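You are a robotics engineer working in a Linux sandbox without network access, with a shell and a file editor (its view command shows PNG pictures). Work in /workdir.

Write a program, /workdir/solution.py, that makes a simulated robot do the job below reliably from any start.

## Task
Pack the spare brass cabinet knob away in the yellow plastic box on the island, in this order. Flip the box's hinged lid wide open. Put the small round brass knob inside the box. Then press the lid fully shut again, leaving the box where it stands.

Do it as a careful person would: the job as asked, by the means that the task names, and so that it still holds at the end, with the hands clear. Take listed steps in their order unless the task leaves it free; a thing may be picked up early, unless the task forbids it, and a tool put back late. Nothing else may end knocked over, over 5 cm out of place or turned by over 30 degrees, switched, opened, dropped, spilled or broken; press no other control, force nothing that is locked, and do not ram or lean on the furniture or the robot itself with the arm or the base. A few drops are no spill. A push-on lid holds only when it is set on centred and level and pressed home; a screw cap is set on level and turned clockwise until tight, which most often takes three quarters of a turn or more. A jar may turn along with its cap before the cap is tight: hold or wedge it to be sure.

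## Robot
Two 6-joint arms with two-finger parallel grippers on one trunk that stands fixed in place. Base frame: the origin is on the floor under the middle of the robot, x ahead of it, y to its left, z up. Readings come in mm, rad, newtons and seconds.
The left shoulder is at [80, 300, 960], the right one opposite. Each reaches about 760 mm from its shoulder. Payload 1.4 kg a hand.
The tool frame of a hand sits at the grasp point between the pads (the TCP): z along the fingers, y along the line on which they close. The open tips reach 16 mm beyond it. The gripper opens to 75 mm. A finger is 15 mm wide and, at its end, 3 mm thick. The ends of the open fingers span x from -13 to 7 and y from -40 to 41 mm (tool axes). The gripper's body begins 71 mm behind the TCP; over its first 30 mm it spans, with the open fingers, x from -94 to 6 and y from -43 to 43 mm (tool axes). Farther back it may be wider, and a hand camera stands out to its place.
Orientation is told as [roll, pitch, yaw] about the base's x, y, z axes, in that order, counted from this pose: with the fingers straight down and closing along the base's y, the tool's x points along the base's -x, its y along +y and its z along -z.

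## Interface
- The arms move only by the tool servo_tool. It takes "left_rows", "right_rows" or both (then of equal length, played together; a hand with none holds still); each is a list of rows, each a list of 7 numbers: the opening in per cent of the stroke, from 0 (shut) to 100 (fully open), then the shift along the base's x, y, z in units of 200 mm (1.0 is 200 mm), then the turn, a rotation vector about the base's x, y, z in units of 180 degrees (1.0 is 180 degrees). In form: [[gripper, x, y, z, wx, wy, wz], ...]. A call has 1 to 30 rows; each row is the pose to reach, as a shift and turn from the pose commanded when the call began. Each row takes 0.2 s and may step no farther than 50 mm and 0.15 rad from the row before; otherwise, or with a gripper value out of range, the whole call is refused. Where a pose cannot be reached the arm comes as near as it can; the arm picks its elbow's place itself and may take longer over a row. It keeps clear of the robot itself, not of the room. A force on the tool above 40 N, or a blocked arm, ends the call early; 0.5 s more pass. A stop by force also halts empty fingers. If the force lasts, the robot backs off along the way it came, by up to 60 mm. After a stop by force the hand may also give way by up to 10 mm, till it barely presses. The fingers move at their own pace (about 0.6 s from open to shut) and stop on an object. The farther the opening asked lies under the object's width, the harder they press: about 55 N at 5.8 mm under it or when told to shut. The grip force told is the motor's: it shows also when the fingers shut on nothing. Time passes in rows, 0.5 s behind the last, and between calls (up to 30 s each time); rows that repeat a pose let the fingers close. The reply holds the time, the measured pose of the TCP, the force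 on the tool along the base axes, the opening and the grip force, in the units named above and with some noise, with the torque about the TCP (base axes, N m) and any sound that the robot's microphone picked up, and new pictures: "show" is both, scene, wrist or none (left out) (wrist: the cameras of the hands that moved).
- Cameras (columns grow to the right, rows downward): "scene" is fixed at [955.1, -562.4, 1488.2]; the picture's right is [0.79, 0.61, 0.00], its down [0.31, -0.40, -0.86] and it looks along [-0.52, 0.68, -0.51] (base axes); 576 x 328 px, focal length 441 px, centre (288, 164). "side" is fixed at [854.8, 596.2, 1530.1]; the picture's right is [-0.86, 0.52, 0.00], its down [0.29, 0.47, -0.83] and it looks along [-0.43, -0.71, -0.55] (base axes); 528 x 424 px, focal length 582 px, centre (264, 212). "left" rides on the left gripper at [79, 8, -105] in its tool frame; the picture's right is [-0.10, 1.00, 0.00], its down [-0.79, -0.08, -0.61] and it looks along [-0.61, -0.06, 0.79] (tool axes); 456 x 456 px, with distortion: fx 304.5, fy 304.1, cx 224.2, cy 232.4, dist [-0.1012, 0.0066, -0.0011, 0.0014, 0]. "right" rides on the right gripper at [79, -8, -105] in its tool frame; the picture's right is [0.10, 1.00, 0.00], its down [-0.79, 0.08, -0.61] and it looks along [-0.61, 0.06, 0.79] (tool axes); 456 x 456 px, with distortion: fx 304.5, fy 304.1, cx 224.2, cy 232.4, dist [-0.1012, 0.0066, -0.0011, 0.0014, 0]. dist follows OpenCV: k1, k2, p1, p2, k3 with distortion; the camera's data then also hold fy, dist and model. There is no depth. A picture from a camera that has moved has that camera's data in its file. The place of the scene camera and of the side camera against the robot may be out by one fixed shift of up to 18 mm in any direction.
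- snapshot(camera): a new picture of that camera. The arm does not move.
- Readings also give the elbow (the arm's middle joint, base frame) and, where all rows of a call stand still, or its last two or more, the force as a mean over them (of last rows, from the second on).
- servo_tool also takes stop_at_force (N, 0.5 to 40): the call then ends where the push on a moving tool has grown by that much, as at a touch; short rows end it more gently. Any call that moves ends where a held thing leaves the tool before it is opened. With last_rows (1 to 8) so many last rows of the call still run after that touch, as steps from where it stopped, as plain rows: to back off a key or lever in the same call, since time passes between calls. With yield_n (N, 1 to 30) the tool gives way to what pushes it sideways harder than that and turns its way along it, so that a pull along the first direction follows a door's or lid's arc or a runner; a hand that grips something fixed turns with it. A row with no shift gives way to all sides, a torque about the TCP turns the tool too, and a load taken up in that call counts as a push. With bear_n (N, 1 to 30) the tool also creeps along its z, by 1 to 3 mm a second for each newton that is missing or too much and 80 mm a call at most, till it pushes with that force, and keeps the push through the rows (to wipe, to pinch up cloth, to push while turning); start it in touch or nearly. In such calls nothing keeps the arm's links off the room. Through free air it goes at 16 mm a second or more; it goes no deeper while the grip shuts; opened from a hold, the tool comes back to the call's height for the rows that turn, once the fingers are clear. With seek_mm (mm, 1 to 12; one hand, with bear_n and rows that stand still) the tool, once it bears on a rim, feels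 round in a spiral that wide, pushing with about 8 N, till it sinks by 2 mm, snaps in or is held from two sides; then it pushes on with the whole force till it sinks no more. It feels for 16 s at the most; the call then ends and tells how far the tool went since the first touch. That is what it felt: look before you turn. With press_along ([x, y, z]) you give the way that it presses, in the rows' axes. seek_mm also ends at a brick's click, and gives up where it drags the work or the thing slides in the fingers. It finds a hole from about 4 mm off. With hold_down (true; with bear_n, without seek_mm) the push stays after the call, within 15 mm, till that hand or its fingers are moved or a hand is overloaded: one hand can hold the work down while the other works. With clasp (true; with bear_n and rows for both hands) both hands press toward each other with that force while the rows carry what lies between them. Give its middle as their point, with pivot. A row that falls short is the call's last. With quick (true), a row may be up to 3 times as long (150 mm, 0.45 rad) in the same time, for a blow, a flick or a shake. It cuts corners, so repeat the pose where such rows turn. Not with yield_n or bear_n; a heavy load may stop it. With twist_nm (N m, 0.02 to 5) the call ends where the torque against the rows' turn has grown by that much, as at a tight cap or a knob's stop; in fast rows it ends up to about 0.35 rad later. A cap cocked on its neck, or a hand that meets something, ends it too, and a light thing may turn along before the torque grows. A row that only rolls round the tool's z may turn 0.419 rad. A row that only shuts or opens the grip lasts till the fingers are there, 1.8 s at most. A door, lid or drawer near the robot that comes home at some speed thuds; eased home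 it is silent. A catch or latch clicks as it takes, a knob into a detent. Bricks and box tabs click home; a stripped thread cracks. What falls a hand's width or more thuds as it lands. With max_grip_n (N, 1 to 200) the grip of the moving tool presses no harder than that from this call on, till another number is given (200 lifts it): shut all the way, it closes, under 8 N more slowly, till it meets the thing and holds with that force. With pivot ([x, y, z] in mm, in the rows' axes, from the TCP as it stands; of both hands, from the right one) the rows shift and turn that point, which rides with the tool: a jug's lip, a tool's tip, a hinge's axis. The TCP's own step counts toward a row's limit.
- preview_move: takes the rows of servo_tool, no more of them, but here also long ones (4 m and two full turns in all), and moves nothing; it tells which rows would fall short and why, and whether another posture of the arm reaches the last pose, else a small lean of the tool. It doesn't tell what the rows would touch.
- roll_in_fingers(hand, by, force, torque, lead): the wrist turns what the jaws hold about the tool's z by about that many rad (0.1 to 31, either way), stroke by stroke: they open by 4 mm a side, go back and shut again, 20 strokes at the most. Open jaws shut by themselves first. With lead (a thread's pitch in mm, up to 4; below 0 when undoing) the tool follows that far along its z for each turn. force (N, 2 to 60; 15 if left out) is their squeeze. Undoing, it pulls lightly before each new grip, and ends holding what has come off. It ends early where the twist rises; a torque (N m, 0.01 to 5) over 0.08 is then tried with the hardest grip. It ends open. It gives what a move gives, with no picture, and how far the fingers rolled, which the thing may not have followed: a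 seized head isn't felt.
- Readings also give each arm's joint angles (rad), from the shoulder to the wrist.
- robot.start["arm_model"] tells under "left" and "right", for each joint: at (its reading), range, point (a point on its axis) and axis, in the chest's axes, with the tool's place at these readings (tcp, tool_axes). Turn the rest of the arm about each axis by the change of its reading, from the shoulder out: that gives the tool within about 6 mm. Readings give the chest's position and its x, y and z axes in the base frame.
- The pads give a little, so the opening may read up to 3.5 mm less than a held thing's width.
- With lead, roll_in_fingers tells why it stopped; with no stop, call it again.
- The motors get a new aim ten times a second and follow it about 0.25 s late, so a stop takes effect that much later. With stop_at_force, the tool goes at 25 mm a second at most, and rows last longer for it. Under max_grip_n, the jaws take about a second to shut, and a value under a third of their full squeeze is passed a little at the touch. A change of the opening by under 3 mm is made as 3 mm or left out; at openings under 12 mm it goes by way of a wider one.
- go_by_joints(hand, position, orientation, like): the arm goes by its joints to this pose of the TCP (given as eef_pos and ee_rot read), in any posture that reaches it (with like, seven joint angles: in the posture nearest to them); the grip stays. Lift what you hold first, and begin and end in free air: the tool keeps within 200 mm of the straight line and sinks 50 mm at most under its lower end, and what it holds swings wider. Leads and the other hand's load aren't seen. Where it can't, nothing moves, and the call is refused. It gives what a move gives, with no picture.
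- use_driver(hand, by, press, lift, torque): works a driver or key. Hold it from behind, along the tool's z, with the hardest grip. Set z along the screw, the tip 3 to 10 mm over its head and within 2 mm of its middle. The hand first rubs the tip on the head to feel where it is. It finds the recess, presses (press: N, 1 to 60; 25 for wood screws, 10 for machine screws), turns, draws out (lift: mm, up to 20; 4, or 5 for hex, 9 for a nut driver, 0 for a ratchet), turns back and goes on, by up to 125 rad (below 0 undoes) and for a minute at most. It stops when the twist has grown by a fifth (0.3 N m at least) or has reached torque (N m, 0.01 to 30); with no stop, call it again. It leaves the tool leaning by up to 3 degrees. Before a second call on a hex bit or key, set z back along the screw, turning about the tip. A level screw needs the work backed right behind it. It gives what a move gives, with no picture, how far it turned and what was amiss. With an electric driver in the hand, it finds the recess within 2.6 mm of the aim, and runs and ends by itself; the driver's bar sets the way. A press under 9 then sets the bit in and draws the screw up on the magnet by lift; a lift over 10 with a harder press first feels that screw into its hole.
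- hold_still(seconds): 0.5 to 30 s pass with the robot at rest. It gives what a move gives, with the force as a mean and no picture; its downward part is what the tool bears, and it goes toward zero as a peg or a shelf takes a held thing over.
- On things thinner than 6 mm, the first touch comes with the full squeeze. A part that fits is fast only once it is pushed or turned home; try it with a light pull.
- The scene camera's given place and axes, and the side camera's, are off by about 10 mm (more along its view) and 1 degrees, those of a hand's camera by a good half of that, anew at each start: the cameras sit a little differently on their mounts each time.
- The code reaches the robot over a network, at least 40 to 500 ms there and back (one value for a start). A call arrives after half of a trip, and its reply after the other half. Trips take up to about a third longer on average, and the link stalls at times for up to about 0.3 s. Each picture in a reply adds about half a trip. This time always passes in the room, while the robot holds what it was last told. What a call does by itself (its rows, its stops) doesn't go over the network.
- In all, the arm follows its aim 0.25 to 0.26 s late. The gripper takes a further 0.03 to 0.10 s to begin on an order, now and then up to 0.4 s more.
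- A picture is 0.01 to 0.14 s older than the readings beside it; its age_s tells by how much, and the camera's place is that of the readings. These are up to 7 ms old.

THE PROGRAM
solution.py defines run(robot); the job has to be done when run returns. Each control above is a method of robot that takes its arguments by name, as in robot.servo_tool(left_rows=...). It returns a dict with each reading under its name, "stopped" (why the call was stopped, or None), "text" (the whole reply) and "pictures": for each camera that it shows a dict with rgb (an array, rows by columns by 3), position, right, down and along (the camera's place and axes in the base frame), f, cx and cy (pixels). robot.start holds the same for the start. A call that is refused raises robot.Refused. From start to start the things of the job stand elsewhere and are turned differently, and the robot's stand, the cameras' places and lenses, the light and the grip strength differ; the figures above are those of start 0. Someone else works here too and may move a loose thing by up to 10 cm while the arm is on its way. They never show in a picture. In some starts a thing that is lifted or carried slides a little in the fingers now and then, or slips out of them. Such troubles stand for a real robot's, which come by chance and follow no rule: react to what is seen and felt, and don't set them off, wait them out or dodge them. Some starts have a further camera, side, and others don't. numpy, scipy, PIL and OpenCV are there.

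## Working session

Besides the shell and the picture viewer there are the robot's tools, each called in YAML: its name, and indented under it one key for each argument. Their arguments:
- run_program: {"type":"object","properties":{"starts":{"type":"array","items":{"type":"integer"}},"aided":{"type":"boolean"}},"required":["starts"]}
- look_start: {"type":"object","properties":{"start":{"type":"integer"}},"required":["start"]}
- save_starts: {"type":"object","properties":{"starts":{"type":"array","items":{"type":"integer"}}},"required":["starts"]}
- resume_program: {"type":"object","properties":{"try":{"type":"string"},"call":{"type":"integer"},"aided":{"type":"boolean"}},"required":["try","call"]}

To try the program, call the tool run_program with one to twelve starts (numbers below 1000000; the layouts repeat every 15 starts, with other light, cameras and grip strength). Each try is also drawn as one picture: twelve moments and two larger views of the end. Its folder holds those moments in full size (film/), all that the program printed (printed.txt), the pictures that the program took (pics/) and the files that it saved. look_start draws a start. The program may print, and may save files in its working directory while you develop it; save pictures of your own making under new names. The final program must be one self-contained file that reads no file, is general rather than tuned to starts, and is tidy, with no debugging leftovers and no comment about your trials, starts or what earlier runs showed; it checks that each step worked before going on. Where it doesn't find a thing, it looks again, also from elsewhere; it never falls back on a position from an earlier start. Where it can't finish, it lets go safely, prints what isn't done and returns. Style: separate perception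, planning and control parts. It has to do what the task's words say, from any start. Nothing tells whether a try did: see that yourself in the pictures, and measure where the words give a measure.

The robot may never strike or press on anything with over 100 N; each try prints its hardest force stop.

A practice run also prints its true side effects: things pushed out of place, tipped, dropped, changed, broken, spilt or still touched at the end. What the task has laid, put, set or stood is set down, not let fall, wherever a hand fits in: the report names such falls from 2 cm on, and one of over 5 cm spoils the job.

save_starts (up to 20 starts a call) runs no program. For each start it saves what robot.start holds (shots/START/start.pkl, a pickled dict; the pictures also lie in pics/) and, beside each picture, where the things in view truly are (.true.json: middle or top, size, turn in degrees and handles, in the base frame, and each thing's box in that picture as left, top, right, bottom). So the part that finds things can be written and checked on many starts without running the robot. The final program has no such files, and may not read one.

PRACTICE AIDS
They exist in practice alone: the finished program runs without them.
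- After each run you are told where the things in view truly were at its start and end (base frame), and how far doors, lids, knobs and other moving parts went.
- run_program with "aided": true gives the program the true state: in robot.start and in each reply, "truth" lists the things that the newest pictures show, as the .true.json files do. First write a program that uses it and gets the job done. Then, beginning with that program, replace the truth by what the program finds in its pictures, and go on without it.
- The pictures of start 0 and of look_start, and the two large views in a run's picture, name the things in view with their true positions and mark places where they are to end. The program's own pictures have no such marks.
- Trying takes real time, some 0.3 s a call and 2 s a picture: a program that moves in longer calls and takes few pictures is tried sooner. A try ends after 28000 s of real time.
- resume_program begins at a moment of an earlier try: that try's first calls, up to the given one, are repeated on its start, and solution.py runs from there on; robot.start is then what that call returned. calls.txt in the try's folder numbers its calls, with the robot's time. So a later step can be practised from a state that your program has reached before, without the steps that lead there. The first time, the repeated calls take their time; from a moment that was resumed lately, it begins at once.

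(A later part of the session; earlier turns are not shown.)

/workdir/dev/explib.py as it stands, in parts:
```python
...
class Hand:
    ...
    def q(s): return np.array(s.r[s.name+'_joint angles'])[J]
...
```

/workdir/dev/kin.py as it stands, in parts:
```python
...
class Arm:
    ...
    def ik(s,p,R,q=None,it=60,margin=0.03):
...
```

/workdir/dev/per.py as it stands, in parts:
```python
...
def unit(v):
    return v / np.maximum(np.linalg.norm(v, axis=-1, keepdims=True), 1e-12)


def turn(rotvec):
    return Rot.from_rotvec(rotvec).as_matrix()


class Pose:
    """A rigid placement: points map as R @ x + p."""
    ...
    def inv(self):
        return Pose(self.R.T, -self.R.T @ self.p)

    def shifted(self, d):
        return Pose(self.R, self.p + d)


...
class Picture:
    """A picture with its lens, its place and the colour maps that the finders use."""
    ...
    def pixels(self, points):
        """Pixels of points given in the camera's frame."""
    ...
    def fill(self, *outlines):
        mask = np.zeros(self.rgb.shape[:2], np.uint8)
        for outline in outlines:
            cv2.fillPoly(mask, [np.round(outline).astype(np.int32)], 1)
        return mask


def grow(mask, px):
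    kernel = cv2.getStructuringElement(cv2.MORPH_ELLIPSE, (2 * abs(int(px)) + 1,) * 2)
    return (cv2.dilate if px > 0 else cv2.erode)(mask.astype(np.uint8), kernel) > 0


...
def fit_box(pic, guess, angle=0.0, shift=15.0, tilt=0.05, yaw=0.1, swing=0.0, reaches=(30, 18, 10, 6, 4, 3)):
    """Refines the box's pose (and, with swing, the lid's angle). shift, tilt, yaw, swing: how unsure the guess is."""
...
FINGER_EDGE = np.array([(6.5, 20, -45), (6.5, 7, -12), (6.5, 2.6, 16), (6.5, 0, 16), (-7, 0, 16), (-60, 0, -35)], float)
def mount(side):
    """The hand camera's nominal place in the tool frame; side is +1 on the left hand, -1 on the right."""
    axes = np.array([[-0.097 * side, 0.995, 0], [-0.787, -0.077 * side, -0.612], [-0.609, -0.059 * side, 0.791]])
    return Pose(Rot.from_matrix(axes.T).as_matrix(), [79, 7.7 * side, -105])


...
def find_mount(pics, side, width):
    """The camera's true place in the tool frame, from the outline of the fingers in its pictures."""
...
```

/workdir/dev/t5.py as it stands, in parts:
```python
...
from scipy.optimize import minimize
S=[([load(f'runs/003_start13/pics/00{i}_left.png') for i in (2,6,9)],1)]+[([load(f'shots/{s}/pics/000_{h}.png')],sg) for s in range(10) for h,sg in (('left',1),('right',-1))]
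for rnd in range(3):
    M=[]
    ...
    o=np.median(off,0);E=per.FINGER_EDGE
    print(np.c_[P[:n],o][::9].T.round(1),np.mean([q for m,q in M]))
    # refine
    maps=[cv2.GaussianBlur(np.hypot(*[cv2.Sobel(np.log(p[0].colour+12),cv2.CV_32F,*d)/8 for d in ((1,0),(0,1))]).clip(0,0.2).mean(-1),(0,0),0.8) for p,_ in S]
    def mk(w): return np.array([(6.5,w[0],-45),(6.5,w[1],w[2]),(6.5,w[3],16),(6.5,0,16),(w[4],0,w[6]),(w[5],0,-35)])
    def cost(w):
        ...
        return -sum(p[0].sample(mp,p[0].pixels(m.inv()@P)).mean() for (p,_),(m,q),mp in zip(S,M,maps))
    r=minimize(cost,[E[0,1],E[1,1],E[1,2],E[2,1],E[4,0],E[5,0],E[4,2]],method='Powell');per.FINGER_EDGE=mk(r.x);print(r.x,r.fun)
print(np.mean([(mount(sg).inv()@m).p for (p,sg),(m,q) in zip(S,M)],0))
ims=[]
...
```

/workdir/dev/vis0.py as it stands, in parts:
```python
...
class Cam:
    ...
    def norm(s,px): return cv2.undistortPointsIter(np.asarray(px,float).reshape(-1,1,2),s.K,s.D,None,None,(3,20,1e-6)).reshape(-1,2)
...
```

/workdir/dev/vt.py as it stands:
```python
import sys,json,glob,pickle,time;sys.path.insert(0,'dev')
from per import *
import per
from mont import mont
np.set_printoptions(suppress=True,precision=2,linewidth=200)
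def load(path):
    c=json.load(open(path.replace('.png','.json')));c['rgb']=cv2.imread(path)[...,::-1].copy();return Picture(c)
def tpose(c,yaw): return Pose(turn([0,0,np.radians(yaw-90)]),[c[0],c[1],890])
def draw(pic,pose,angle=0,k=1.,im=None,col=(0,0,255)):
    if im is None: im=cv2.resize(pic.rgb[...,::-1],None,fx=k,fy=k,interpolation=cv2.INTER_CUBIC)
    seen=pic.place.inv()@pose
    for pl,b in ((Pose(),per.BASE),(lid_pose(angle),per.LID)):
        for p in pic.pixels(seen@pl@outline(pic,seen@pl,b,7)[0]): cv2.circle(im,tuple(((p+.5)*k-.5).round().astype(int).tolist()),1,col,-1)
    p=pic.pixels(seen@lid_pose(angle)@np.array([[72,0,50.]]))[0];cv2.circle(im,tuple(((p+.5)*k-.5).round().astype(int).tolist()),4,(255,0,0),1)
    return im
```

View /workdir/dev/m.png

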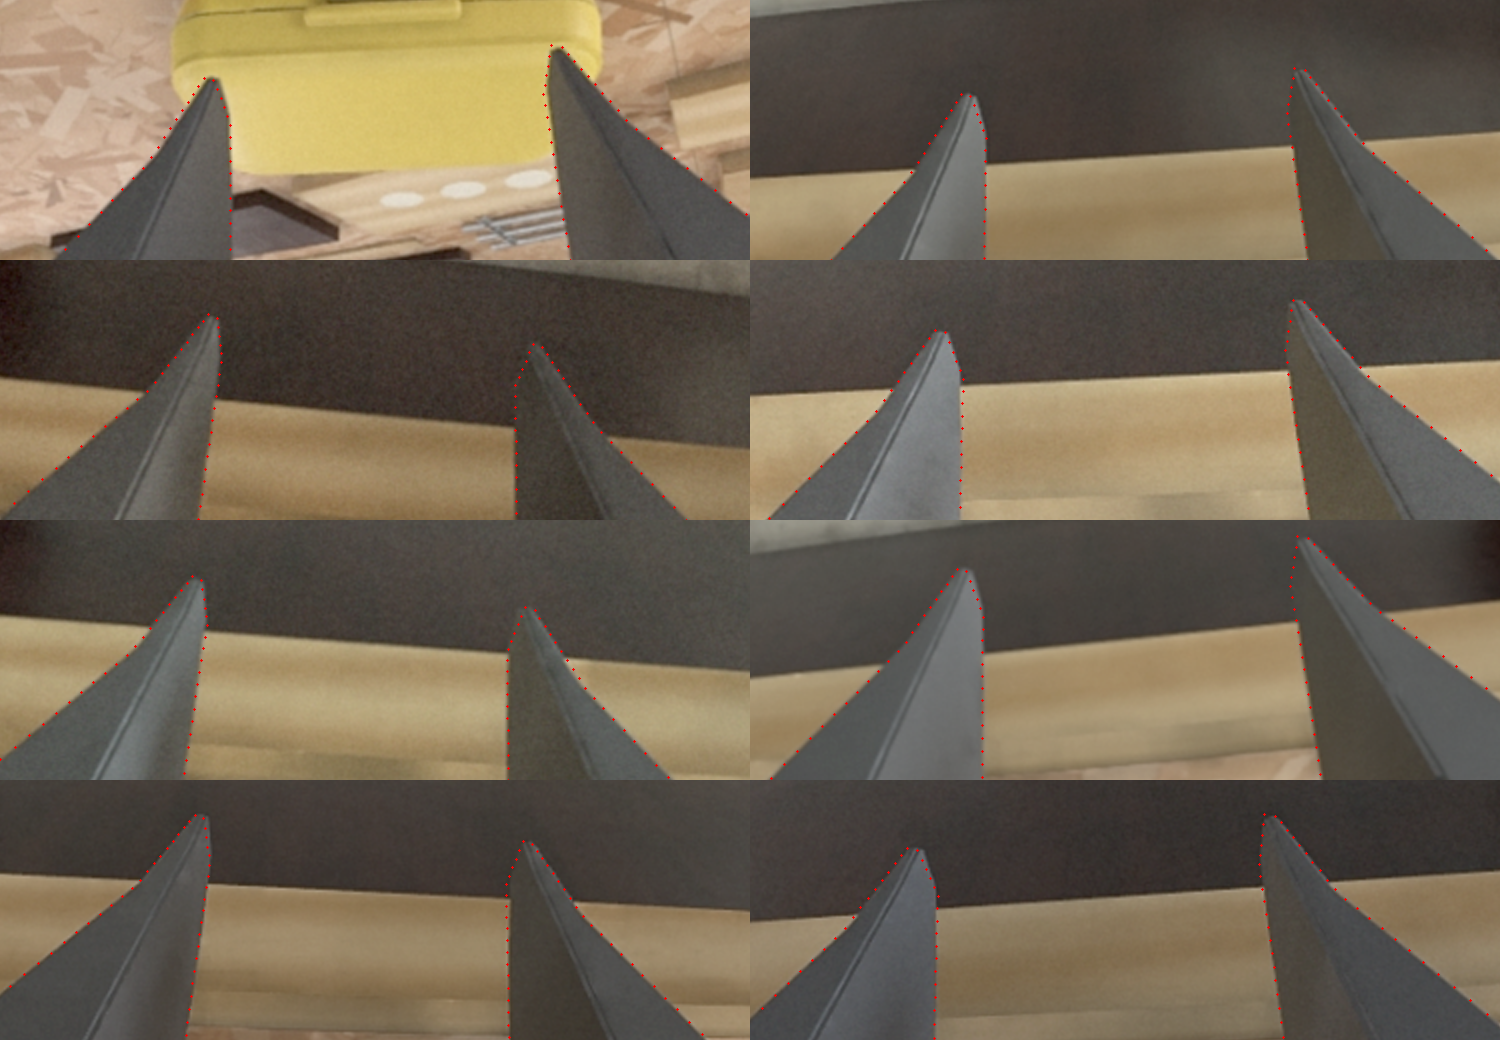

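```bash
cd /workdir; python3 - <<'EOF'
s=open('dev/t5.py').read()
s=s.replace("range(10) for h","range(20) for h").replace("for rnd in range(3):","per.FINGER_EDGE=np.array([(6.5,22.3,-45),(6.5,8.3,-12.5),(6.5,3,16),(6.5,1.1,16),(-8.7,1.1,18.8),(-44.4,1.1,-35)])\nfor rnd in range(2):")
s=s.replace("(6.5,0,16),(w[4],0,w[6]),(w[5],0,-35)","(6.5,1.1,16),(w[4],w[6],16),(w[5],w[7],-35)").replace("E[5,0],E[4,2]]","E[5,0],E[4,1],E[5,1]]").replace("(6.5,w[3],16)","(6.5,3,16)")
s=s.replace("    print(np.c_","    0 and print(np.c_").replace("print(np.mean([(mount","print(np.std([(mount(sg).inv()@m).p for (p,sg),(m,q) in zip(S,M)],0),min(q for m,q in M),np.mean([(mount")
open('dev/t5.py','w').write(s)
EOF
time python3 dev/t5.py
```

```text
[ 21.93   9.04 -14.28   3.    -6.17 -48.02   0.09   1.9 ] -5.32528
[ 21.87   9.04 -14.3    3.    -6.19 -48.09   0.09   1.91] -5.332525
[3.22 3.94 6.21] 6.728885089854761 [ 0.43 -1.02 -0.31]
real	1m1.016s
user	0m52.855s
sys	0m8.340s
```

```bash
cd /workdir; sed -i 's/^FINGER_EDGE = .*/FINGER_EDGE = np.array([(6.5, 21.9, -45), (6.5, 9, -14.3), (6.5, 3, 16), (6.5, 1.1, 16), (-6.2, 0.1, 16), (-48, 1.9, -35)])/' dev/per.py; cat > dev/t6.py <<'EOF'
import sys,pickle,glob;sys.path.insert(0,'dev')
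from kin import *
np.set_printoptions(suppress=True,precision=0,linewidth=200)
for f,s in (('runs/010_start6/log.pkl',6),('runs/003_start13/log.pkl',13)):
    log=pickle.load(open(f,'rb'));d0=pickle.load(open(f'shots/{s}/start.pkl','rb'));A={h:Arm(d0,h) for h in ('left','right')};prev={h:A[h].q0 for h in A}
    for r in log:
        if 'cmd' not in r: continue
        h,p,R=r['cmd'];q=np.array(r[h+'_joint angles'])[J];qc,e=A[h].ik(p,R,q,margin=0)
        print(h[0],' '.join(f"{1000*(qc[i]-q[i]):4.0f}({1000*(q[i]-prev[h][i]):5.0f})" for i in range(6)),np.degrees(q));prev[h]=q
EOF
python3 dev/t6.py
```

```text
l   -2(   -5)  -12( -445)   -5( -108)    5(  220)   -2(   -8)   -5(   -2) [ -1. -18. 112.  66.  90.  -0.]
r   -1(   -2)  -14( -443)   -6( -107)   11(  215)    2(   -8)    1(    3) [  0. -17. 112.  66.  90.   0.]
l    0(  478)    5(  138)   -9(  -54)   -4( -468)    4(   49)    2( 1035) [ 27. -10. 109.  39.  93.  59.]
l    6(  372)   11(   52)    2(   78)   -2( -106)   10(  585)    2(    5) [ 48.  -7. 113.  33. 126.  59.]
l    4(  131)    8(  169)  -13(   -3)    3(  -40)    6(  288)    3(  337) [ 56.   3. 113.  31. 143.  79.]
l    3(   44)   -4(    0)   10(  111)   -7( -248)    8(   71)   -7(-1170) [ 58.   3. 120.  17. 147.  12.]
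l   -5( -234)  -13( -326)    5(  435)    0( -508)   -5( -468)   -3( -523) [ 45. -16. 144. -12. 120. -18.]
l   -8(  -61)    2(    3)   -7( -127)    8(  197)  -12( -132)   -8( -471) [ 41. -16. 137.  -1. 112. -45.]
l   -4( -370)    7(   34)   10(   34)  -15( -139)  -10( -646)   -7(  -44) [ 20. -14. 139.  -9.  75. -48.]
l   -4(  -46)    2(   68)   -2( -101)    2(  146)   -7( -138)   -0( -607) [ 17. -10. 133.  -1.  67. -83.]
l    0(  215)   -7( -112)    5(   33)    8(   86)    2(  405)   -4( -437) [  30.  -16.  135.    4.   91. -108.]
l    4(  318)   10(  136)  -11( -150)    9(  167)    8(  545)    1(  -36) [  48.   -8.  127.   14.  122. -110.]
l    1(  188)   11(  388)  -13( -481)    7(  529)    8(  359)    1(  253) [ 59.  14.  99.  44. 142. -95.]
l   -1(-1026)   -9( -491)   11(  106)   -0(  430)   -3( -913)    4( 1658) [  0. -14. 105.  69.  90.  -0.]
r    3(  680)   18(  579)  -29( -646)   10( -232)    3(   70)    1(   45) [39. 16. 75. 52. 94.  3.]
r   10(  168)  -15( -248)   21(  641)  -13( -656)   12(  307)    6(  152) [ 49.   1. 112.  15. 111.  11.]
r   -1( -443)    0(   -5)   12(  208)   -5( -353)   -5( -812)   -1(  -70) [ 23.   1. 124.  -5.  65.   7.]
r    3(   21)    8(   73)  -10( -157)   10(  163)   -6(  -45)  -11( -947) [ 25.   5. 115.   4.  62. -47.]
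r   -4( -145)   13(  189)  -13(  -58)    2(  -82)   -4( -431)   -7( -529) [ 16.  16. 111.  -1.  38. -77.]
r    6(   24)   14(  223)  -15( -682)    9(  897)    8(   96)    1( -606) [  18.   29.   72.   51.   43. -112.]
r    6(  335)   -8( -209)    3(  162)   -5( -131)   12(  703)    8(  328) [ 37.  17.  82.  43.  83. -93.]
```

```bash
cd /workdir; cat >> dev/per.py <<'EOF'


def gripper_mask(pic, camera, width):
    """The part of a hand camera's picture that its own gripper covers."""
    finger = FINGER_EDGE[:-1].tolist() + [(-48, 0, -35), (-94, 0, -62), (6.5, 0, -75), (6.5, 26, -75), (6.5, 26, -52)]
    finger = np.array(finger) + [0, width / 2, 0]
    mask = pic.fill(*(pic.pixels(camera.inv() @ (finger * [1, s, 1])) for s in (1, -1)))
    mask[int(pic.pixels(camera.inv() @ np.array([6.5, 0, -58]))[1]) - 15:] = 1
    return grow(mask, 4).astype(np.uint8)
EOF
cat > dev/ctl.py <<'EOF'


JOINTS = [0, 1, 3, 4, 5, 6]
DOWN = np.diag([-1.0, 1.0, -1.0])
FRICTION = np.array([5, 11, 11, 8, 8, 4]) * 1e-3
STIFFNESS = np.array([80, 80, 80, 10, 10, 10.0])


def spin(axis, angle):
    K = np.array([[0, -axis[2], axis[1]], [axis[2], 0, -axis[0]], [-axis[1], axis[0], 0]])
    return np.eye(3) + np.sin(angle) * K + (1 - np.cos(angle)) * K @ K


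def rotvec(R):
    return Rot.from_matrix(R).as_rotvec()


def aim(heading, tilt, roll=0.0):
    """Tool axes that lean by tilt from straight down toward heading, rolled about the fingers (degrees)."""
    return Rot.from_euler("ZY", [heading, -tilt], degrees=True).as_matrix() @ DOWN @ turn([0, 0, np.radians(roll)])


class Arm:
    """Kinematics of one arm."""

    def __init__(self, start, name):
        model, chest = start["arm_model"][name], np.array(start["chest position"])
        self.home, self.limits = np.array(model["at"])[JOINTS], np.array(model["range"])[JOINTS]
        self.points, self.axes = np.array(model["point"])[JOINTS] + chest, unit(np.array(model["axis"])[JOINTS])
        self.tool = Pose(Rot.from_matrix(np.array(model["tool_axes"]).T).as_matrix(), model["tcp"] + chest)

    def chain(self, q):
        """The tool's pose, and a point on each joint's axis and its direction."""
        R, t, points, axes = np.eye(3), np.zeros(3), [], []
        for point, axis, angle in zip(self.points, self.axes, q - self.home):
            points.append(R @ point + t)
            axes.append(R @ axis)
            R = R @ spin(axis, angle)
            t = points[-1] - R @ point
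        return Pose(R, t) @ self.tool, np.array(points), np.array(axes)

    def forward(self, q):
        return self.chain(q)[0]

    def solve(self, goal, q=None, margin=0.03, rounds=40):
        """Joint angles nearest to a pose, and by how much they miss it (mm, a radian counting as 200)."""
        q = self.home if q is None else q
        low, high = self.limits[:, 0] + margin, self.limits[:, 1] - margin
        for _ in range(rounds):
            pose, points, axes = self.chain(q)
            error = np.r_[goal.p - pose.p, 200 * rotvec(goal.R @ pose.R.T)]
            if np.linalg.norm(error) < 0.05:
                break
            J = np.vstack([np.cross(axes, pose.p - points).T, 200 * axes.T])
            for _ in range(2):
                dq = np.linalg.solve(J.T @ J + 50 * np.eye(6), J.T @ error)
                J = J * ~(((q <= low) & (dq < 0)) | ((q >= high) & (dq > 0)))
            q = np.clip(q + dq * min(1, 0.4 / (np.abs(dq).max() + 1e-9)), low, high)
        return q, np.linalg.norm(error)


def between(a, b, step, angle=0.1):
    """Poses on the straight way from a to b, without a."""
    w = rotvec(b.R @ a.R.T)
    n = int(max(1, np.ceil(np.linalg.norm(b.p - a.p) / step), np.ceil(np.linalg.norm(w) / angle)))
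    return [Pose(turn(w * k / n) @ a.R, a.p + (b.p - a.p) * k / n) for k in range(1, n + 1)]


class Hand:
    """Moves one arm, leading each joint by what its friction holds back."""

    def __init__(self, robot, name):
        self.robot, self.name, self.side = robot, name, 1 if name == "left" else -1
        self.arm, self.camera = Arm(robot.start, name), mount(self.side)
        self.read(robot.start)
        self.command, self.goal, self.lead, self.opening = self.pose, self.q, np.zeros(6), 75.0

    def read(self, reply):
        self.reply = reply
        self.q = np.array(reply[self.name + "_joint angles"])[JOINTS]
        self.pose = Pose(Rot.from_euler("xyz", reply[self.name + "_ee_rot"]).as_matrix() @ DOWN, reply[self.name + "_eef_pos"])
        self.width = reply[self.name + "_gripper_width"]

    def send(self, poses, openings, **options):
        """Plays poses as they are. False where the robot stopped early."""
        steps = []
        for pose, opening in zip(poses, openings):
            steps += [(p, opening) for p in between(steps[-1][0] if steps else self.command, pose, 45, 0.14)]
        for first in range(0, len(steps), 30):
            part = steps[first:first + 30]
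            rows = [[float(np.clip(opening / 0.75, 0, 100)), *((pose.p - self.command.p) / 200).tolist(),
                     *(rotvec(pose.R @ self.command.R.T) / np.pi).tolist()] for pose, opening in part]
            self.read(self.robot.servo_tool(**{self.name + "_rows": rows}, **options))
            self.command, self.opening = part[-1]
            if self.reply["stopped"]:
                self.command, self.goal, self.lead = self.pose, self.q, np.zeros(6)
                return False
        return True

    def follow(self, path, opening=None, **options):
        """Runs through a list of joint angles."""
        poses = []
        for q in path:
            self.lead = np.clip(self.lead + 6 * (q - self.goal), -FRICTION, FRICTION)
            self.goal = q
            poses.append(self.arm.forward(np.clip(q + self.lead, *(self.arm.limits + [0.005, -0.005]).T)))
        return self.send(poses, np.broadcast_to(self.opening if opening is None else opening, len(poses)), **options)

    def track(self, poses, **options):
        path = [self.goal]
        for pose in poses:
            path.append(self.arm.solve(pose, path[-1])[0])
        return self.follow(path[1:], **options)

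    def line(self, pose, step=15, **options):
        return self.track(between(self.arm.forward(self.goal), pose, step, step / 200), **options)

    def swing(self, q, **options):
        """Goes to q on a straight line in the joints, easing in and out."""
        a, b = self.arm.forward(self.goal), self.arm.forward(q)
        n = int(max(np.linalg.norm(b.p - a.p) / 28, np.abs(q - self.goal).max() / 0.085)) + 2
        return self.follow([self.goal + (q - self.goal) * (1 - np.cos(np.pi * k / n)) / 2 for k in range(1, n + 1)], **options)

    def settle(self, pose, within=1.0, tries=3):
        """Trims the command in free air until the reading is at pose."""
        for _ in range(tries):
            if np.linalg.norm(pose.p - self.pose.p) < within and np.linalg.norm(rotvec(pose.R @ self.pose.R.T)) < 0.012:
                break
            self.goal = self.arm.solve(pose, self.q)[0]
            miss, held = self.goal - self.q, self.arm.solve(self.command, self.q, 0)[0] - self.q
            self.lead = np.where((np.abs(miss) > 0.0015) & (held * np.sign(miss) < 0.7 * FRICTION), 0.9 * FRICTION * np.sign(miss), held)
            target = self.arm.forward(self.goal + self.lead)
            poses = between(self.command, target, max(np.linalg.norm(target.p - self.command.p) / 2.9, 1))
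            self.send(poses, [self.opening] * len(poses))

    def grip(self, opening, **options):
        return self.send([self.command] * 2, [opening] * 2, **options)

    def look(self):
        """A picture from this hand's camera, placed by the calibrated mount."""
        reply = self.robot.snapshot(camera=self.name)
        pic = Picture(reply["pictures"][self.name])
        pic.place, pic.hidden = self.pose @ self.camera, gripper_mask(pic, self.camera, self.width)
        return pic
EOF
cat > dev/xl.py <<'EOF'


import pickle
np.set_printoptions(suppress=True,precision=1,linewidth=200)
def things(r):
    t=r.get('truth') or []
    if isinstance(t,dict): t=t['things']
    return {x['name']:x for x in t}
def tbox(r):
    b=things(r)['lunch box'];return Pose(turn([0,0,np.radians(b['yaw']-90)]),b['centre'][:2]+[890.])
def tr(r):
    T=things(r);o=''
    if 'lunch box' in T: b=T['lunch box'];o+=f" box {b['centre']} {b['yaw']} tilt {b['tilt']}"
    if 'lunch box lid' in T: o+=f" lid {T['lunch box lid']['now']}"
    return o
def extra(r): return [ln[:200] for ln in r['text'].split('\n') if not ln.startswith(('left_','right_','chest','t:','left joints','right joints'))]
def pry_R(tilt,psi,lean,s):
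    """box frame; psi heading off the inward normal; closing line leans outward by lean (deg); s=+1: tool y up"""
    t,p=np.radians([tilt,psi]);z=np.array([-np.sin(t)*np.cos(p),np.sin(t)*np.sin(p),-np.cos(t)])
    e1=unit(np.cross(z,[0,0,1]));e2=np.cross(e1,z);ro=np.radians(np.arange(-85,85,0.25));d=np.cos(ro)[:,None]*e2+np.sin(ro)[:,None]*e1
    k=np.argmin(np.abs(np.degrees(np.arctan2(d[:,0],d[:,2]))-lean)+0.2*np.abs(ro));d=d[k]
    return np.array([np.cross(s*d,z),s*d,z]).T
def tips(T,w):
    """innermost corner of lower and upper fingertip, outer faces"""
    s=np.sign(T.R[2,1]);o=[]
    for y in (-s*(w/2+3),s*(w/2+3)):
        P=T@np.array([[6.5,y,16],[-6.5,y,16]]);o.append(P[P[:,0].argmin()])
    return np.array(o)
class X:
    def __init__(s,robot,name):
        s.H=Hand(robot,name);s.box=tbox(robot.start);s.angle=0;s.n=0;s.first=True
    def begin(s):
        H=s.H;H.line(Pose(aim(0,20),H.pose.p+[-20,0,130]),step=30)
        pic=Picture(H.robot.snapshot(camera=H.name)['pictures'][H.name]);H.camera,q=find_mount([pic],H.side,H.width);print('mount',(mount(H.side).inv()@H.camera).p,q)
    def see(s,tag='',**k):
        H=s.H;pic=H.look();F=fit_box(pic,s.box,s.angle,**k) if s.first else fit_box(pic,s.box,s.angle,reaches=(20,10,6,4,3),**k);s.first=False;s.n+=1
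        if F is None: print(s.n,tag,'NO FIT',tr(H.reply));return
        s.box=F.pose;s.angle=F.angle;T=s.box.inv()@H.pose;d=T.R[:,1]*np.sign(T.R[2,1])
        print(s.n,tag,'w',H.width,'tips',*tips(T,H.width),'lean %.1f'%np.degrees(np.arctan2(d[0],d[2])),'sup %.2f'%F.support,F.count,'sd',F.spread[:3],'ang %.1f'%np.degrees(F.angle),'err',s.box.R.T@(H.pose.p-H.arm.forward(H.goal).p),'g',H.reply[H.name+'_finger_force'],tr(H.reply),H.reply['stopped'] or '',*extra(H.reply))
    def at(s,R,w,upper=None,lower=None):
        t=tips(Pose(R),w)
        return s.box@Pose(R,np.array(upper)-t[1] if upper is not None else np.array(lower)-t[0])
EOF
cat > dev/mk.sh <<'EOF'
cat dev/per.py dev/ctl.py dev/xl.py dev/$1.py > solution.py
EOF
cat > dev/e8.py <<'EOF'
def run(robot):
    x=X(robot,'left');H=x.H;x.begin();R=pry_R(80,-30,8,1)
    best=[(H.arm.solve(x.at(pry_R(t,p,8,s),0,upper=[66,0,35]))[1],t,p,s) for t in (78,) for p in (-35,35) for s in (1,-1) if pry_R(t,p,8,s)[0,0]>0]
    print(best);_,t,p,s=min(best);R=pry_R(t,p,8,s)
    H.swing(H.arm.solve(x.at(R,0,upper=[120,0,110]))[0],opening=0);x.see('far')
    H.line(x.at(R,0,upper=[100,0,50]));x.see('near')
    for y,z in [(0,36),(0,27),(45,38),(45,28),(45,20),(0,54),(0,65)]:
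        g=x.at(R,0,upper=[84,y,z]);H.line(g,step=6);H.settle(g);x.see('pre')
        H.line(x.at(R,0,upper=[70 if z==54 else 62,y,z]),step=2);x.see('push')
        H.line(x.at(R,0,upper=[86,y,z]),step=5)
EOF
sh dev/mk.sh e8; python3 - <<'EOF'
import pickle,sys
sys.path.insert(0,'/workdir')
exec(open('/workdir/solution.py').read())
for s in range(15):
    d=pickle.load(open(f'/workdir/shots/{s}/start.pkl','rb'))
    import json
    d['truth']=json.load(open(f'/workdir/shots/{s}/pics/000_scene.true.json'))
    b=tbox(d);o=[]
    for h in ('left','right'):
        A=Arm(d,h)
        for t in (78,):
            for p in (-35,35):
                for sg in (1,-1):
                    R=pry_R(t,p,8,sg)
                    if R[0,0]>0 and all(A.solve(b@Pose(R,np.array(u)-tips(Pose(R),0)[1]))[1]<1 for u in ([66,0,35],[100,0,50])): o.append((h,p,sg))
    print(s,b.p,round(np.degrees(np.arctan2(b.R[1,0],b.R[0,0]))%360),o)
EOF
```

```text
0 [601.  80. 890.] 127 [('left', -35, 1), ('right', -35, 1)]
1 [489. 128. 890.] 202 [('left', 35, -1), ('right', -35, 1), ('right', 35, -1)]
2 [510.  90. 890.] 92 [('left', -35, 1)]
3 [493. 145. 890.] 83 [('left', -35, 1)]
4 [440. -30. 890.] 80 [('left', -35, 1)]
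5 [536.   8. 890.] 238 [('right', -35, 1), ('right', 35, -1)]
6 [515.  65. 890.] 107 [('left', -35, 1)]
7 [622.  88. 890.] 141 [('left', -35, 1), ('left', 35, -1), ('right', -35, 1)]
8 [454.  -8. 890.] 291 [('right', 35, -1)]
9 [531.  29. 890.] 217 [('left', 35, -1), ('right', -35, 1), ('right', 35, -1)]
10 [520.  82. 890.] 205 [('left', 35, -1), ('right', -35, 1), ('right', 35, -1)]
11 [516. -68. 890.] 75 [('left', -35, 1)]
12 [519. -75. 890.] 279 [('right', 35, -1)]
13 [591.  82. 890.] 153 [('left', -35, 1), ('left', 35, -1), ('right', -35, 1)]
14 [499. 220. 890.] 239 [('left', 35, -1), ('right', -35, 1), ('right', 35, -1)]
```

run_program:
  starts: [13]
  aided: true

```text
start 13: the program ran to its end; ended at 83 s after 62 calls; force stops 0; side effects: none; picture: runs/011_start13/film.png
truly, at the start (base frame, mm): lunch box lid middle [589.0, 83.0, 957.0], turned to -0.0 degrees (shut 0.0, open 105.0); brass cabinet knob middle [652.0, -89.0, 903.0], turned -84.0 degrees; lunch box middle [591.0, 82.0, 911.0], turned -117.0 degrees; shelf edge with loose banding middle [810.0, 350.0, 899.0], turned 90.0 degrees; undrilled drawer front middle [840.0, -320.0, 899.0], turned 88.0 degrees
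truly, at the end (base frame, mm): lunch box lid middle [621.0, 69.0, 957.0], turned to -0.0 degrees (shut 0.0, open 105.0); brass cabinet knob middle [652.0, -89.0, 903.0], turned -84.0 degrees; lunch box middle [623.0, 68.0, 912.0], turned -112.0 degrees; patched filler panel middle [840.0, 30.0, 899.0], turned 92.0 degrees; shelf edge with loose banding middle [810.0, 350.0, 899.0], turned 90.0 degrees; undrilled drawer front middle [840.0, -320.0, 899.0], turned 88.0 degrees
truly, parts that move: lunch box lid turns from 0 (shut) to 105 (open) degrees: -0 at the start, -0 to -0 on the way, -0 at the end
11.0] -117.0 tilt 0 lid -0.0 
3 pre w 0.0 tips [82.8 -2.3 30.7] [83.5  0.6 35.9] lean 7.5 sup 0.89 126 sd [0.9 0.5 0.5] ang 0.0 err [-0.5 -0.8  0.5] g 34.5  box [591.0, 82.0, 911.0] -117.0 tilt 0 lid -0.0 
4 push w 0.0 tips [67.5 -5.5 32.3] [68.1 -2.5 37.5] lean 7.3 sup 0.84 129 sd [0.7 0.4 0.5] ang 0.0 err [ 0.  -0.5  0.7] g 34.1  box [596.0, 79.0, 912.0] -118.0 tilt 0 lid -0.0 
5 pre w 0.0 tips [81.5 -5.4 22.2] [82.5 -2.5 27.3] lean 10.6 sup 0.87 123 sd [1.  0.5 0.6] ang 0.0 err [-0.6 -0.2  1.6] g 34.9  box [596.0, 79.0, 912.0] -118.0 tilt 0 lid -0.0 
6 push w 0.0 tips [64.8 -4.8 22. ] [65.7 -1.9 27.2] lean 9.1 sup 0.90 133 sd [0.8 0.4 0.6] ang 0.0 err [-0.6  0.3 -0.1] g 34.0  box [600.0, 77.0, 912.0] -117.0 tilt 0 lid -0.0 
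7 pre w 0.0 tips [82.1 46.9 32.4] [82.6 49.9 37.6] lean 5.7 sup 0.84 92 sd [2.5 1.6 0.7] ang 0.0 err [-0.4 -0.3  0.5] g 34.6  box [600.0, 77.0, 912.0] -117.0 tilt 0 lid -0.0 
8 push w 0.0 tips [69.2 45.  33.8] [69.9 47.9 39. ] lean 8.0 sup 0.82 96 sd [2.  1.1 0.5] ang 0.0 err [1.2 0.9 0.6] g 34.6  box [606.0, 75.0, 912.0] -116.0 tilt 0 lid -0.0 
9 pre w 0.0 tips [83.2 41.1 21.8] [83.9 44.1 26.9] lean 8.2 sup 0.83 94 sd [2.1 1.2 0.7] ang 0.0 err [ 0.1 -0.6 -0.3] g 34.5  box [606.0, 75.0, 912.0] -116.0 tilt 0 lid -0.0 
10 push w 0.0 tips [65.7 38.1 23.5] [66.6 41.  28.7] lean 9.6 sup 0.87 108 sd [1.3 0.6 0.6] ang 0.0 err [-0.3  1.4  0. ] g 34.4  box [609.0, 73.0, 912.0] -115.0 tilt 0 lid -0.0 
11 pre w 0.0 tips [83.3 40.1 22.9] [84.1 43.1 28. ] lean 8.7 sup 0.84 96 sd [1.8 1.  0.7] ang 0.0 err [-3.3 -0.7  7.3] g 34.4  box [609.0, 73.0, 912.0] -115.0 tilt 0 lid -0.0 
12 push w 0.0 tips [66.6 39.1 24.2] [67.7 42.  29.3] lean 11.8 sup 0.85 104 sd [1.5 0.7 0.6] ang 0.0 err [-2.1 -0.8  8.7] g 34.6  box [617.0, 71.0, 912.0] -112.0 tilt 0 lid -0.0 
13 pre w 0.0 tips [84.6  1.  49.9] [85.3  4.  55.1] lean 8.1 sup 0.93 135 sd [0.5 0.3 0.4] ang 0.0 err [ 0.  -1.2  0.1] g 34.6  box [617.0, 71.0, 912.0] -112.0 tilt 0 lid -0.0 
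14 push w 0.0 tips [74.1 -2.5 50.6] [74.9  0.5 55.8] lean 8.5 sup 0.88 133 sd [0.4 0.2 0.4] ang 0.0 err [1.1 0.8 1.7] g 34.3  box [621.0, 69.0, 912.0] -112.0 tilt 0 lid -0.0 
15 pre w 0.0 tips [81.3 -4.2 63.6] [82.1 -1.1 68.7] lean 9.5 sup 0.92 154 sd [0.3 0.2 0.4] ang 0.0 err [-2.3 -1.4  4.1] g 34.3  box [621.0, 69.0, 912.0] -112.0 tilt 0 lid -0.0 
16 push w 0.0 tips [64.1 -6.  62.6] [64.7 -3.  67.8] lean 6.8 sup 0.86 149 sd [0.2 0.2 0.4] ang 0.0 err [-0.  -0.2  1.7] g 34.0  box [623.0, 68.0, 912.0] -112.0 tilt 0 lid -0.0
```

```bash
cd /workdir; cat > dev/e9.py <<'EOF'
def run(robot):
    x=X(robot,'left');H=x.H;x.begin()
    best=[(H.arm.solve(x.at(pry_R(t,p,8,s),0,upper=[66,0,35]))[1],t,p,s) for t in (78,) for p in (-35,35) for s in (1,-1) if pry_R(t,p,8,s)[0,0]>0]
    _,t,p,s=min(best);R=pry_R(t,p,13,s)
    H.swing(H.arm.solve(x.at(R,13,upper=[120,0,110]))[0],opening=13);x.see('far')
    H.line(x.at(R,13,upper=[100,0,50]));x.see('near')
    for lean in (13,18,10):
        R=pry_R(t,p,lean,s)
        g=x.at(R,13,upper=[82,0,43]);H.line(g,step=6);H.settle(g);x.see('pre')
        g=x.at(R,13,upper=[67,0,43]);H.line(g,step=2);x.see('push')
        for w in (18,22,26,30,35):
            H.grip(w);x.see('spread',swing=0.03)
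            T=things(H.reply)
            if T['lunch box lid']['now']>3: return
        H.grip(13);x.angle=0
        H.line(x.at(R,13,upper=[86,0,43]),step=5);x.see('back')
EOF
sh dev/mk.sh e9
```

```text
(no output)
```

run_program:
  starts: [13]
  aided: true

```text
start 13: the program ran to its end; ended at 66 s after 64 calls; force stops 0; side effects: none; picture: runs/012_start13/film.png
truly, at the start (base frame, mm): lunch box lid middle [589.0, 83.0, 957.0], turned to -0.0 degrees (shut 0.0, open 105.0); brass cabinet knob middle [652.0, -89.0, 903.0], turned -84.0 degrees; lunch box middle [591.0, 82.0, 911.0], turned -117.0 degrees; shelf edge with loose banding middle [810.0, 350.0, 899.0], turned 90.0 degrees; undrilled drawer front middle [840.0, -320.0, 899.0], turned 88.0 degrees
truly, at the end (base frame, mm): lunch box lid middle [600.0, 70.0, 957.0], turned to -0.0 degrees (shut 0.0, open 105.0); brass cabinet knob middle [652.0, -89.0, 903.0], turned -84.0 degrees; lunch box middle [602.0, 69.0, 912.0], turned -113.0 degrees; patched filler panel middle [840.0, 30.0, 899.0], turned 92.0 degrees; shelf edge with loose banding middle [810.0, 350.0, 899.0], turned 90.0 degrees; undrilled drawer front middle [840.0, -320.0, 899.0], turned 88.0 degrees
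truly, parts that move: lunch box lid turns from 0 (shut) to 105 (open) degrees: -0 at the start, -0 to -0 on the way, -0 at the end
6  1.6 44.3] lean 14.9 sup 0.88 138 sd [0.5 0.2 0.5] ang 0.0 err [-0.2  0.2 -1.1] g 0.2  box [597.0, 76.0, 912.0] -116.0 tilt 0 lid 0.0 
14 spread w 21.9 tips [ 66.1 -14.6  25.1] [71.5  3.  46.2] lean 14.5 sup 0.88 139 sd [0.5 0.2 0.5] ang 0.0 err [-0.1  0.3 -1. ] g 0.0  box [597.0, 76.0, 912.0] -115.0 tilt 0 lid 0.0 
15 spread w 25.9 tips [ 65.9 -16.9  22.3] [72.2  3.1 46.4] lean 14.9 sup 0.90 142 sd [0.5 0.2 0.5] ang 0.0 err [ 0.3  0.2 -2. ] g 0.0  box [597.0, 75.0, 912.0] -115.0 tilt 0 lid -0.0 
16 spread w 29.7 tips [ 65.5 -18.7  19.7] [73.   3.6 46.5] lean 15.7 sup 0.84 132 sd [0.4 0.2 0.5] ang 0.0 err [-0.  -0.  -1.9] g 0.0  box [597.0, 75.0, 912.0] -115.0 tilt 0 lid 0.0 
17 spread w 34.8 tips [ 66.4 -21.3  18.4] [74.8  4.3 49.1] lean 15.3 sup 0.89 141 sd [0.4 0.3 0.5] ang 0.0 err [ 0.5  0.2 -2.5] g 0.1  box [597.0, 74.0, 912.0] -114.0 tilt 0 lid -0.0 
18 back w 12.7 tips [84.7 -8.4 26.6] [89.3  3.2 40.6] lean 18.3 sup 0.88 129 sd [0.6 0.3 0.7] ang 0.0 err [ 2.8  1.  -2.5] g 0.1  box [598.0, 74.0, 912.0] -114.0 tilt 0 lid -0.0 
19 pre w 12.7 tips [ 79.8 -10.3  26.4] [81.9 -0.5 42.2] lean 7.5 sup 0.90 132 sd [0.5 0.3 0.5] ang 0.0 err [ 0.7  0.5 -1.1] g 0.1  box [598.0, 74.0, 912.0] -114.0 tilt 0 lid -0.0 
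20 push w 12.7 tips [67.9 -9.1 29.1] [70.7  0.7 44.8] lean 10.2 sup 0.85 127 sd [0.5 0.3 0.5] ang 0.0 err [-0.   1.   1.2] g 0.0  box [600.0, 72.0, 912.0] -114.0 tilt 0 lid 0.0 
21 spread w 17.8 tips [ 68.  -10.9  26.7] [71.6  1.6 46.7] lean 10.2 sup 0.83 125 sd [0.5 0.3 0.5] ang 0.0 err [-0.1  1.8  1.2] g 0.1  box [601.0, 71.0, 912.0] -114.0 tilt 0 lid 0.0 
22 spread w 21.6 tips [ 67.6 -12.   23.8] [71.8  2.3 47. ] lean 10.2 sup 0.83 125 sd [0.6 0.3 0.6] ang 0.0 err [-0.1  1.2  0.8] g 0.1  box [601.0, 71.0, 912.0] -114.0 tilt 0 lid 0.0 
23 spread w 25.4 tips [ 67.3 -14.4  20.5] [72.2  1.9 46.9] lean 10.5 sup 0.84 126 sd [0.8 0.4 0.5] ang 0.0 err [ 0.2  1.1 -0.2] g 0.2  box [600.0, 71.0, 912.0] -113.0 tilt 0 lid 0.0 
24 spread w 30.5 tips [ 69.6 -16.5  19.8] [74.9  2.4 50.6] lean 9.8 sup 0.86 128 sd [0.6 0.4 0.5] ang 0.0 err [ 0.8  1.5 -0.1] g 0.2  box [602.0, 70.0, 912.0] -113.0 tilt 0 lid -0.0 
25 spread w 35.4 tips [ 68.6 -17.8  18.6] [74.8  3.6 53.5] lean 10.0 sup 0.86 126 sd [0.5 0.4 0.5] ang 0.0 err [0.3 1.3 0.6] g 0.1  box [602.0, 70.0, 912.0] -113.0 tilt 0 lid -0.0 
26 back w 12.4 tips [84.7 -8.7 24.8] [87.4  0.8 40.3] lean 10.1 sup 0.89 125 sd [0.6 0.3 0.6] ang 0.0 err [ 1.3  1.1 -1.7] g 0.1  box [602.0, 69.0, 912.0] -113.0 tilt 0 lid -0.0
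```

```bash
cd /workdir; head -14 runs/012_start13/printed.txt | cut -c1-200
```

```text
mount [-3.9 -2.3  2.6] 6.797025531831375
1 far w 13.2 tips [121.7  -8.8  95.6] [125.1   1.6 111.4] lean 11.9 sup 0.87 209 sd [0.3 0.2 0.1] ang 0.0 err [ 1.1  1.  -1.5] g 0.1  box [591.0, 82.0, 911.0] -117.0 tilt 0 lid -0.0 
2 near w 13.2 tips [ 93.7 -16.   35.4] [96.9 -5.1 50.9] lean 11.8 sup 0.88 134 sd [0.5 0.2 0.6] ang 0.0 err [-1.  -0.1 -0.6] g 0.3  box [591.0, 82.0, 911.0] -117.0 tilt 0 lid -0.0 
3 pre w 13.2 tips [ 75.9 -11.4  31.4] [79.7 -0.5 46.8] lean 13.7 sup 0.86 134 sd [0.4 0.2 0.5] ang 0.0 err [-2.4 -2.4  4. ] g 0.0  box [591.0, 82.0, 911.0] -117.0 tilt 0 lid -0.0 
4 push w 13.2 tips [ 64.9 -16.7  26.8] [69.3 -6.  42.1] lean 15.9 sup 0.89 132 sd [0.5 0.2 0.4] ang 0.0 err [-0.3 -0.1 -0.7] g 0.3  box [594.0, 81.0, 912.0] -117.0 tilt 0 lid -0.0 
5 spread w 18.1 tips [ 64.6 -18.5  24.3] [70.1 -5.2 43.7] lean 15.8 sup 0.88 133 sd [0.5 0.2 0.4] ang 0.0 err [-0.3  0.  -1.3] g 0.2  box [594.0, 80.0, 912.0] -117.0 tilt 0 lid -0.0 
6 spread w 22.1 tips [ 64.2 -20.1  22.7] [70.7 -4.6 45.2] lean 16.1 sup 0.88 133 sd [0.5 0.2 0.4] ang 0.0 err [-0.3 -0.3 -1.1] g 0.0  box [594.0, 80.0, 912.0] -117.0 tilt 0 lid -0.0 
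7 spread w 26.2 tips [ 65.3 -20.9  20.6] [72.5 -3.  46.4] lean 15.7 sup 0.86 133 sd [0.5 0.3 0.5] ang 0.0 err [-0.2 -0.6 -1.2] g 0.0  box [594.0, 79.0, 912.0] -116.0 tilt 0 lid 0.0 
8 spread w 30.0 tips [ 64.9 -22.2  17.7] [73.1 -2.2 46.5] lean 16.0 sup 0.86 135 sd [0.6 0.4 0.5] ang 0.0 err [-0.3 -0.5 -1.6] g 0.1  box [594.0, 79.0, 912.0] -116.0 tilt 1 lid 0.0 
9 spread w 35.1 tips [ 66.7 -26.2  13.7] [76.  -3.4 46.6] lean 15.9 sup 0.80 123 sd [0.6 0.4 0.5] ang 0.0 err [ 0.2 -0.5 -2.3] g 0.0  box [594.0, 78.0, 913.0] -116.0 tilt 1 lid 0.0 
10 back w 13.0 tips [81.7 -5.7 27.2] [84.1  5.  42.7] lean 8.8 sup 0.88 129 sd [0.4 0.2 0.5] ang 0.0 err [ 0.8  0.4 -3. ] g 0.1  box [594.0, 79.0, 912.0] -116.0 tilt 0 lid -0.0 
11 pre w 13.0 tips [ 75.3 -16.3  27. ] [81.2 -4.7 40.9] lean 22.9 sup 0.79 120 sd [0.9 0.4 0.6] ang 0.0 err [-0.4  0.4 -0.5] g 0.1  box [594.0, 79.0, 912.0] -116.0 tilt 0 lid -0.0 
12 push w 13.0 tips [ 65.3 -12.2  28.5] [69.4 -0.3 42.8] lean 16.0 sup 0.89 139 sd [0.5 0.2 0.5] ang 0.0 err [ 0.6 -0.  -0.7] g 0.0  box [596.0, 77.0, 912.0] -116.0 tilt 0 lid 0.0 
13 spread w 17.8 tips [ 65.8 -13.4  26.5] [70.6  1.6 44.3] lean 14.9 sup 0.88 138 sd [0.5 0.2 0.5] ang 0.0 err [-0.2  0.2 -1.1] g 0.2  box [597.0, 76.0, 912.0] -116.0 tilt 0 lid 0.0 
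```

```bash
cd /workdir; cat >> dev/ctl.py <<'EOF'


FINGER = [(16, -6.5, 3), (8, -14, 4.5), (0, -22, 6), (-14, -38, 9), (-35, -60, 17), (-52, -94, 25)]


def hand_shape(side, width):
    """The hand as balls in the tool frame: centres and radii."""
    balls = [(x, s * (width / 2 + y), z, 0) for z, back, thick in FINGER
             for x in np.linspace(back, 6.5, 2 + int((6 - back) // 25)) for y in (0, thick) for s in (1, -1)]
    balls += [(x, y, z, 0) for x in np.linspace(-94, 6, 5) for y in (-43, -20, 0, 20, 43) for z in (-86, -62)]
    balls += [(-44, 0, z, 31) for z in (-100, -125, -150, -175)]
    balls += [(77, 8 * side, -115, 17)] + [(x, 8 * side, -120, 6) for x in (10, 30, 50)]
    balls = np.array(balls, float)
    return balls[:, :3], balls[:, 3]


def shell_distance(P, low, high):
    """Distance of points from the part of the shut box between two heights."""
    d = np.abs(P[..., :2]) - [HALF_DEPTH - CORNER, HALF_LENGTH - CORNER]
    out = np.linalg.norm(np.maximum(d, 0), axis=-1) + np.minimum(d.max(-1), 0) - CORNER + 0.125 * np.abs(np.clip(P[..., 2], low, high) - SEAM_Z)
    up = np.abs(P[..., 2] - (low + high) / 2) - (high - low) / 2
    return np.hypot(np.maximum(out, 0), np.maximum(up, 0)) + np.minimum(np.maximum(out, up), 0)


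def push_lead(hand, q, force, point):
    """How far the joints must be sent beyond q for a tool point to push with this force."""
    pose, points, axes = hand.arm.chain(q)
    return np.cross(axes, pose @ point - points) @ force / 1000 / STIFFNESS


def together(plans, **options):
    """Plays lists of poses, of equal length, on several hands at once: {hand: (poses, openings)}."""
    n = len(next(iter(plans.values()))[0])
    for first in range(0, n, 30):
        rows = {}
        for hand, (poses, openings) in plans.items():
            openings = np.broadcast_to(openings, n)
            rows[hand.name + "_rows"] = [[float(np.clip(o / 0.75, 0, 100)), *((p.p - hand.command.p) / 200).tolist(),
                                          *(rotvec(p.R @ hand.command.R.T) / np.pi).tolist()] for p, o in zip(poses[first:first + 30], openings[first:first + 30])]
            hand.command, hand.opening = poses[first:first + 30][-1], openings[first:first + 30][-1]
        reply = hand.robot.servo_tool(**rows, **options)
        for hand in plans:
            hand.read(reply)
        if reply["stopped"]:
            for hand in plans:
                hand.command, hand.goal, hand.lead = hand.pose, hand.q, np.zeros(6)
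            return False
    return True
EOF
cat > dev/e10.py <<'EOF'
def run(robot):
    x=X(robot,'left');H=x.H;x.begin();y=X(robot,'right');B=y.H;y.begin()
    best=[(H.arm.solve(x.at(pry_R(t,p,8,s),0,upper=[66,0,35]))[1],t,p,s) for t in (76,) for p in (-35,35) for s in (1,-1) if pry_R(t,p,8,s)[0,0]>0]
    _,t,p,s=min(best);R=pry_R(t,p,13,s)
    H.swing(H.arm.solve(x.at(R,13,upper=[120,0,110]))[0],opening=13);x.see('far')
    H.line(x.at(R,13,upper=[100,0,50]));x.see('near')
    g=x.at(R,13,upper=[82,0,43]);H.line(g,step=6);H.settle(g);x.see('pre')
    tl=tips(Pose(R),13);ya=(tl[0]-tl[1])[1];ptA=R.T@tl[0]
    P,r=hand_shape(-1,0);best=None
    for hd in range(-60,61,10):
      for tt in range(30,85,5):
        for ro in range(-180,180,30):
            Rb=aim(hd,tt,ro);W=P@Rb.T;k=np.where(P[:,2]==16)[0];k=k[W[k,0].argmax()];T=Pose(Rb,np.array([-68,ya,38])-W[k]);W=T@P
            if (W[:,2]-r).min()<10 or (shell_distance(W,0,75)-r)[P[:,2]<-10].min()<10: continue
            q,e=B.arm.solve(y.box@T,rounds=15)
            if e>1: continue
            q2=q+push_lead(B,q,y.box.R[:,0]*25,P[k]);m=min(np.min(np.minimum(a-B.arm.limits[:,0],B.arm.limits[:,1]-a)) for a in (q,q2))
            sc=min(m,0.25)-0.3*np.abs(q2-q).max()+0.1*Rb[2,0]
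            if best is None or sc>best[0]: best=(sc,hd,tt,ro,T,P[k])
    print(best[:4]);T,ptB=best[4:]
    B.swing(B.arm.solve(y.box@T.shifted([-50,0,60]))[0],opening=0);y.see('bfar')
    g=y.box@T.shifted([-14,0,0]);B.line(g);B.settle(g);y.see('bnear');print((y.box.inv()@B.pose)@ptB)
    B.line(y.box@T,step=2);y.see('btouch');print((y.box.inv()@B.pose)@ptB)
    x.see('pre');g=x.at(R,13,upper=[69.5,0,43]);H.line(g,step=2);x.see('push')
    qa,qb=H.goal,B.goal;N0=0
    def load(N,w):
        nonlocal N0
        Ns=np.linspace(N0,N,int(abs(N-N0)/1.0)+2)[1:];N0=N
        together({H:([H.arm.forward(qa+push_lead(H,qa,-n*n_a,ptA)) for n in Ns],w),B:([B.arm.forward(qb+push_lead(B,qb,n*n_b,ptB)) for n in Ns],0)})
    n_a,n_b=x.box.R[:,0],y.box.R[:,0]
    for N in (6,11,16,22):
        load(N,13);x.see(f'N{N}');print('   B err',y.box.R.T@(B.pose.p-B.arm.forward(qb).p),H.reply['left_wrist_force'],H.reply['right_wrist_force'])
        for w in (18,22,26,30):
            H.grip(w);x.see('spread',swing=0.03)
            if things(H.reply)['lunch box lid']['now']>2.5: break
        else:
            load(0,30);H.grip(13);x.angle=0;H.line(x.at(R,13,upper=[80,0,43]),step=4);x.see('re');H.line(x.at(R,13,upper=[69.5,0,43]),step=2);qa=H.goal
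            continue
        break
    load(0,H.opening);x.see('unloaded',swing=0.03)
    B.line(y.box@T.shifted([-50,0,30]));x.see('b away',swing=0.03)
    H.line(x.at(R,H.opening,upper=[90,0,50]),step=4);x.see('a away',swing=0.03)
EOF
sh dev/mk.sh e10
```

```text
(no output)
```

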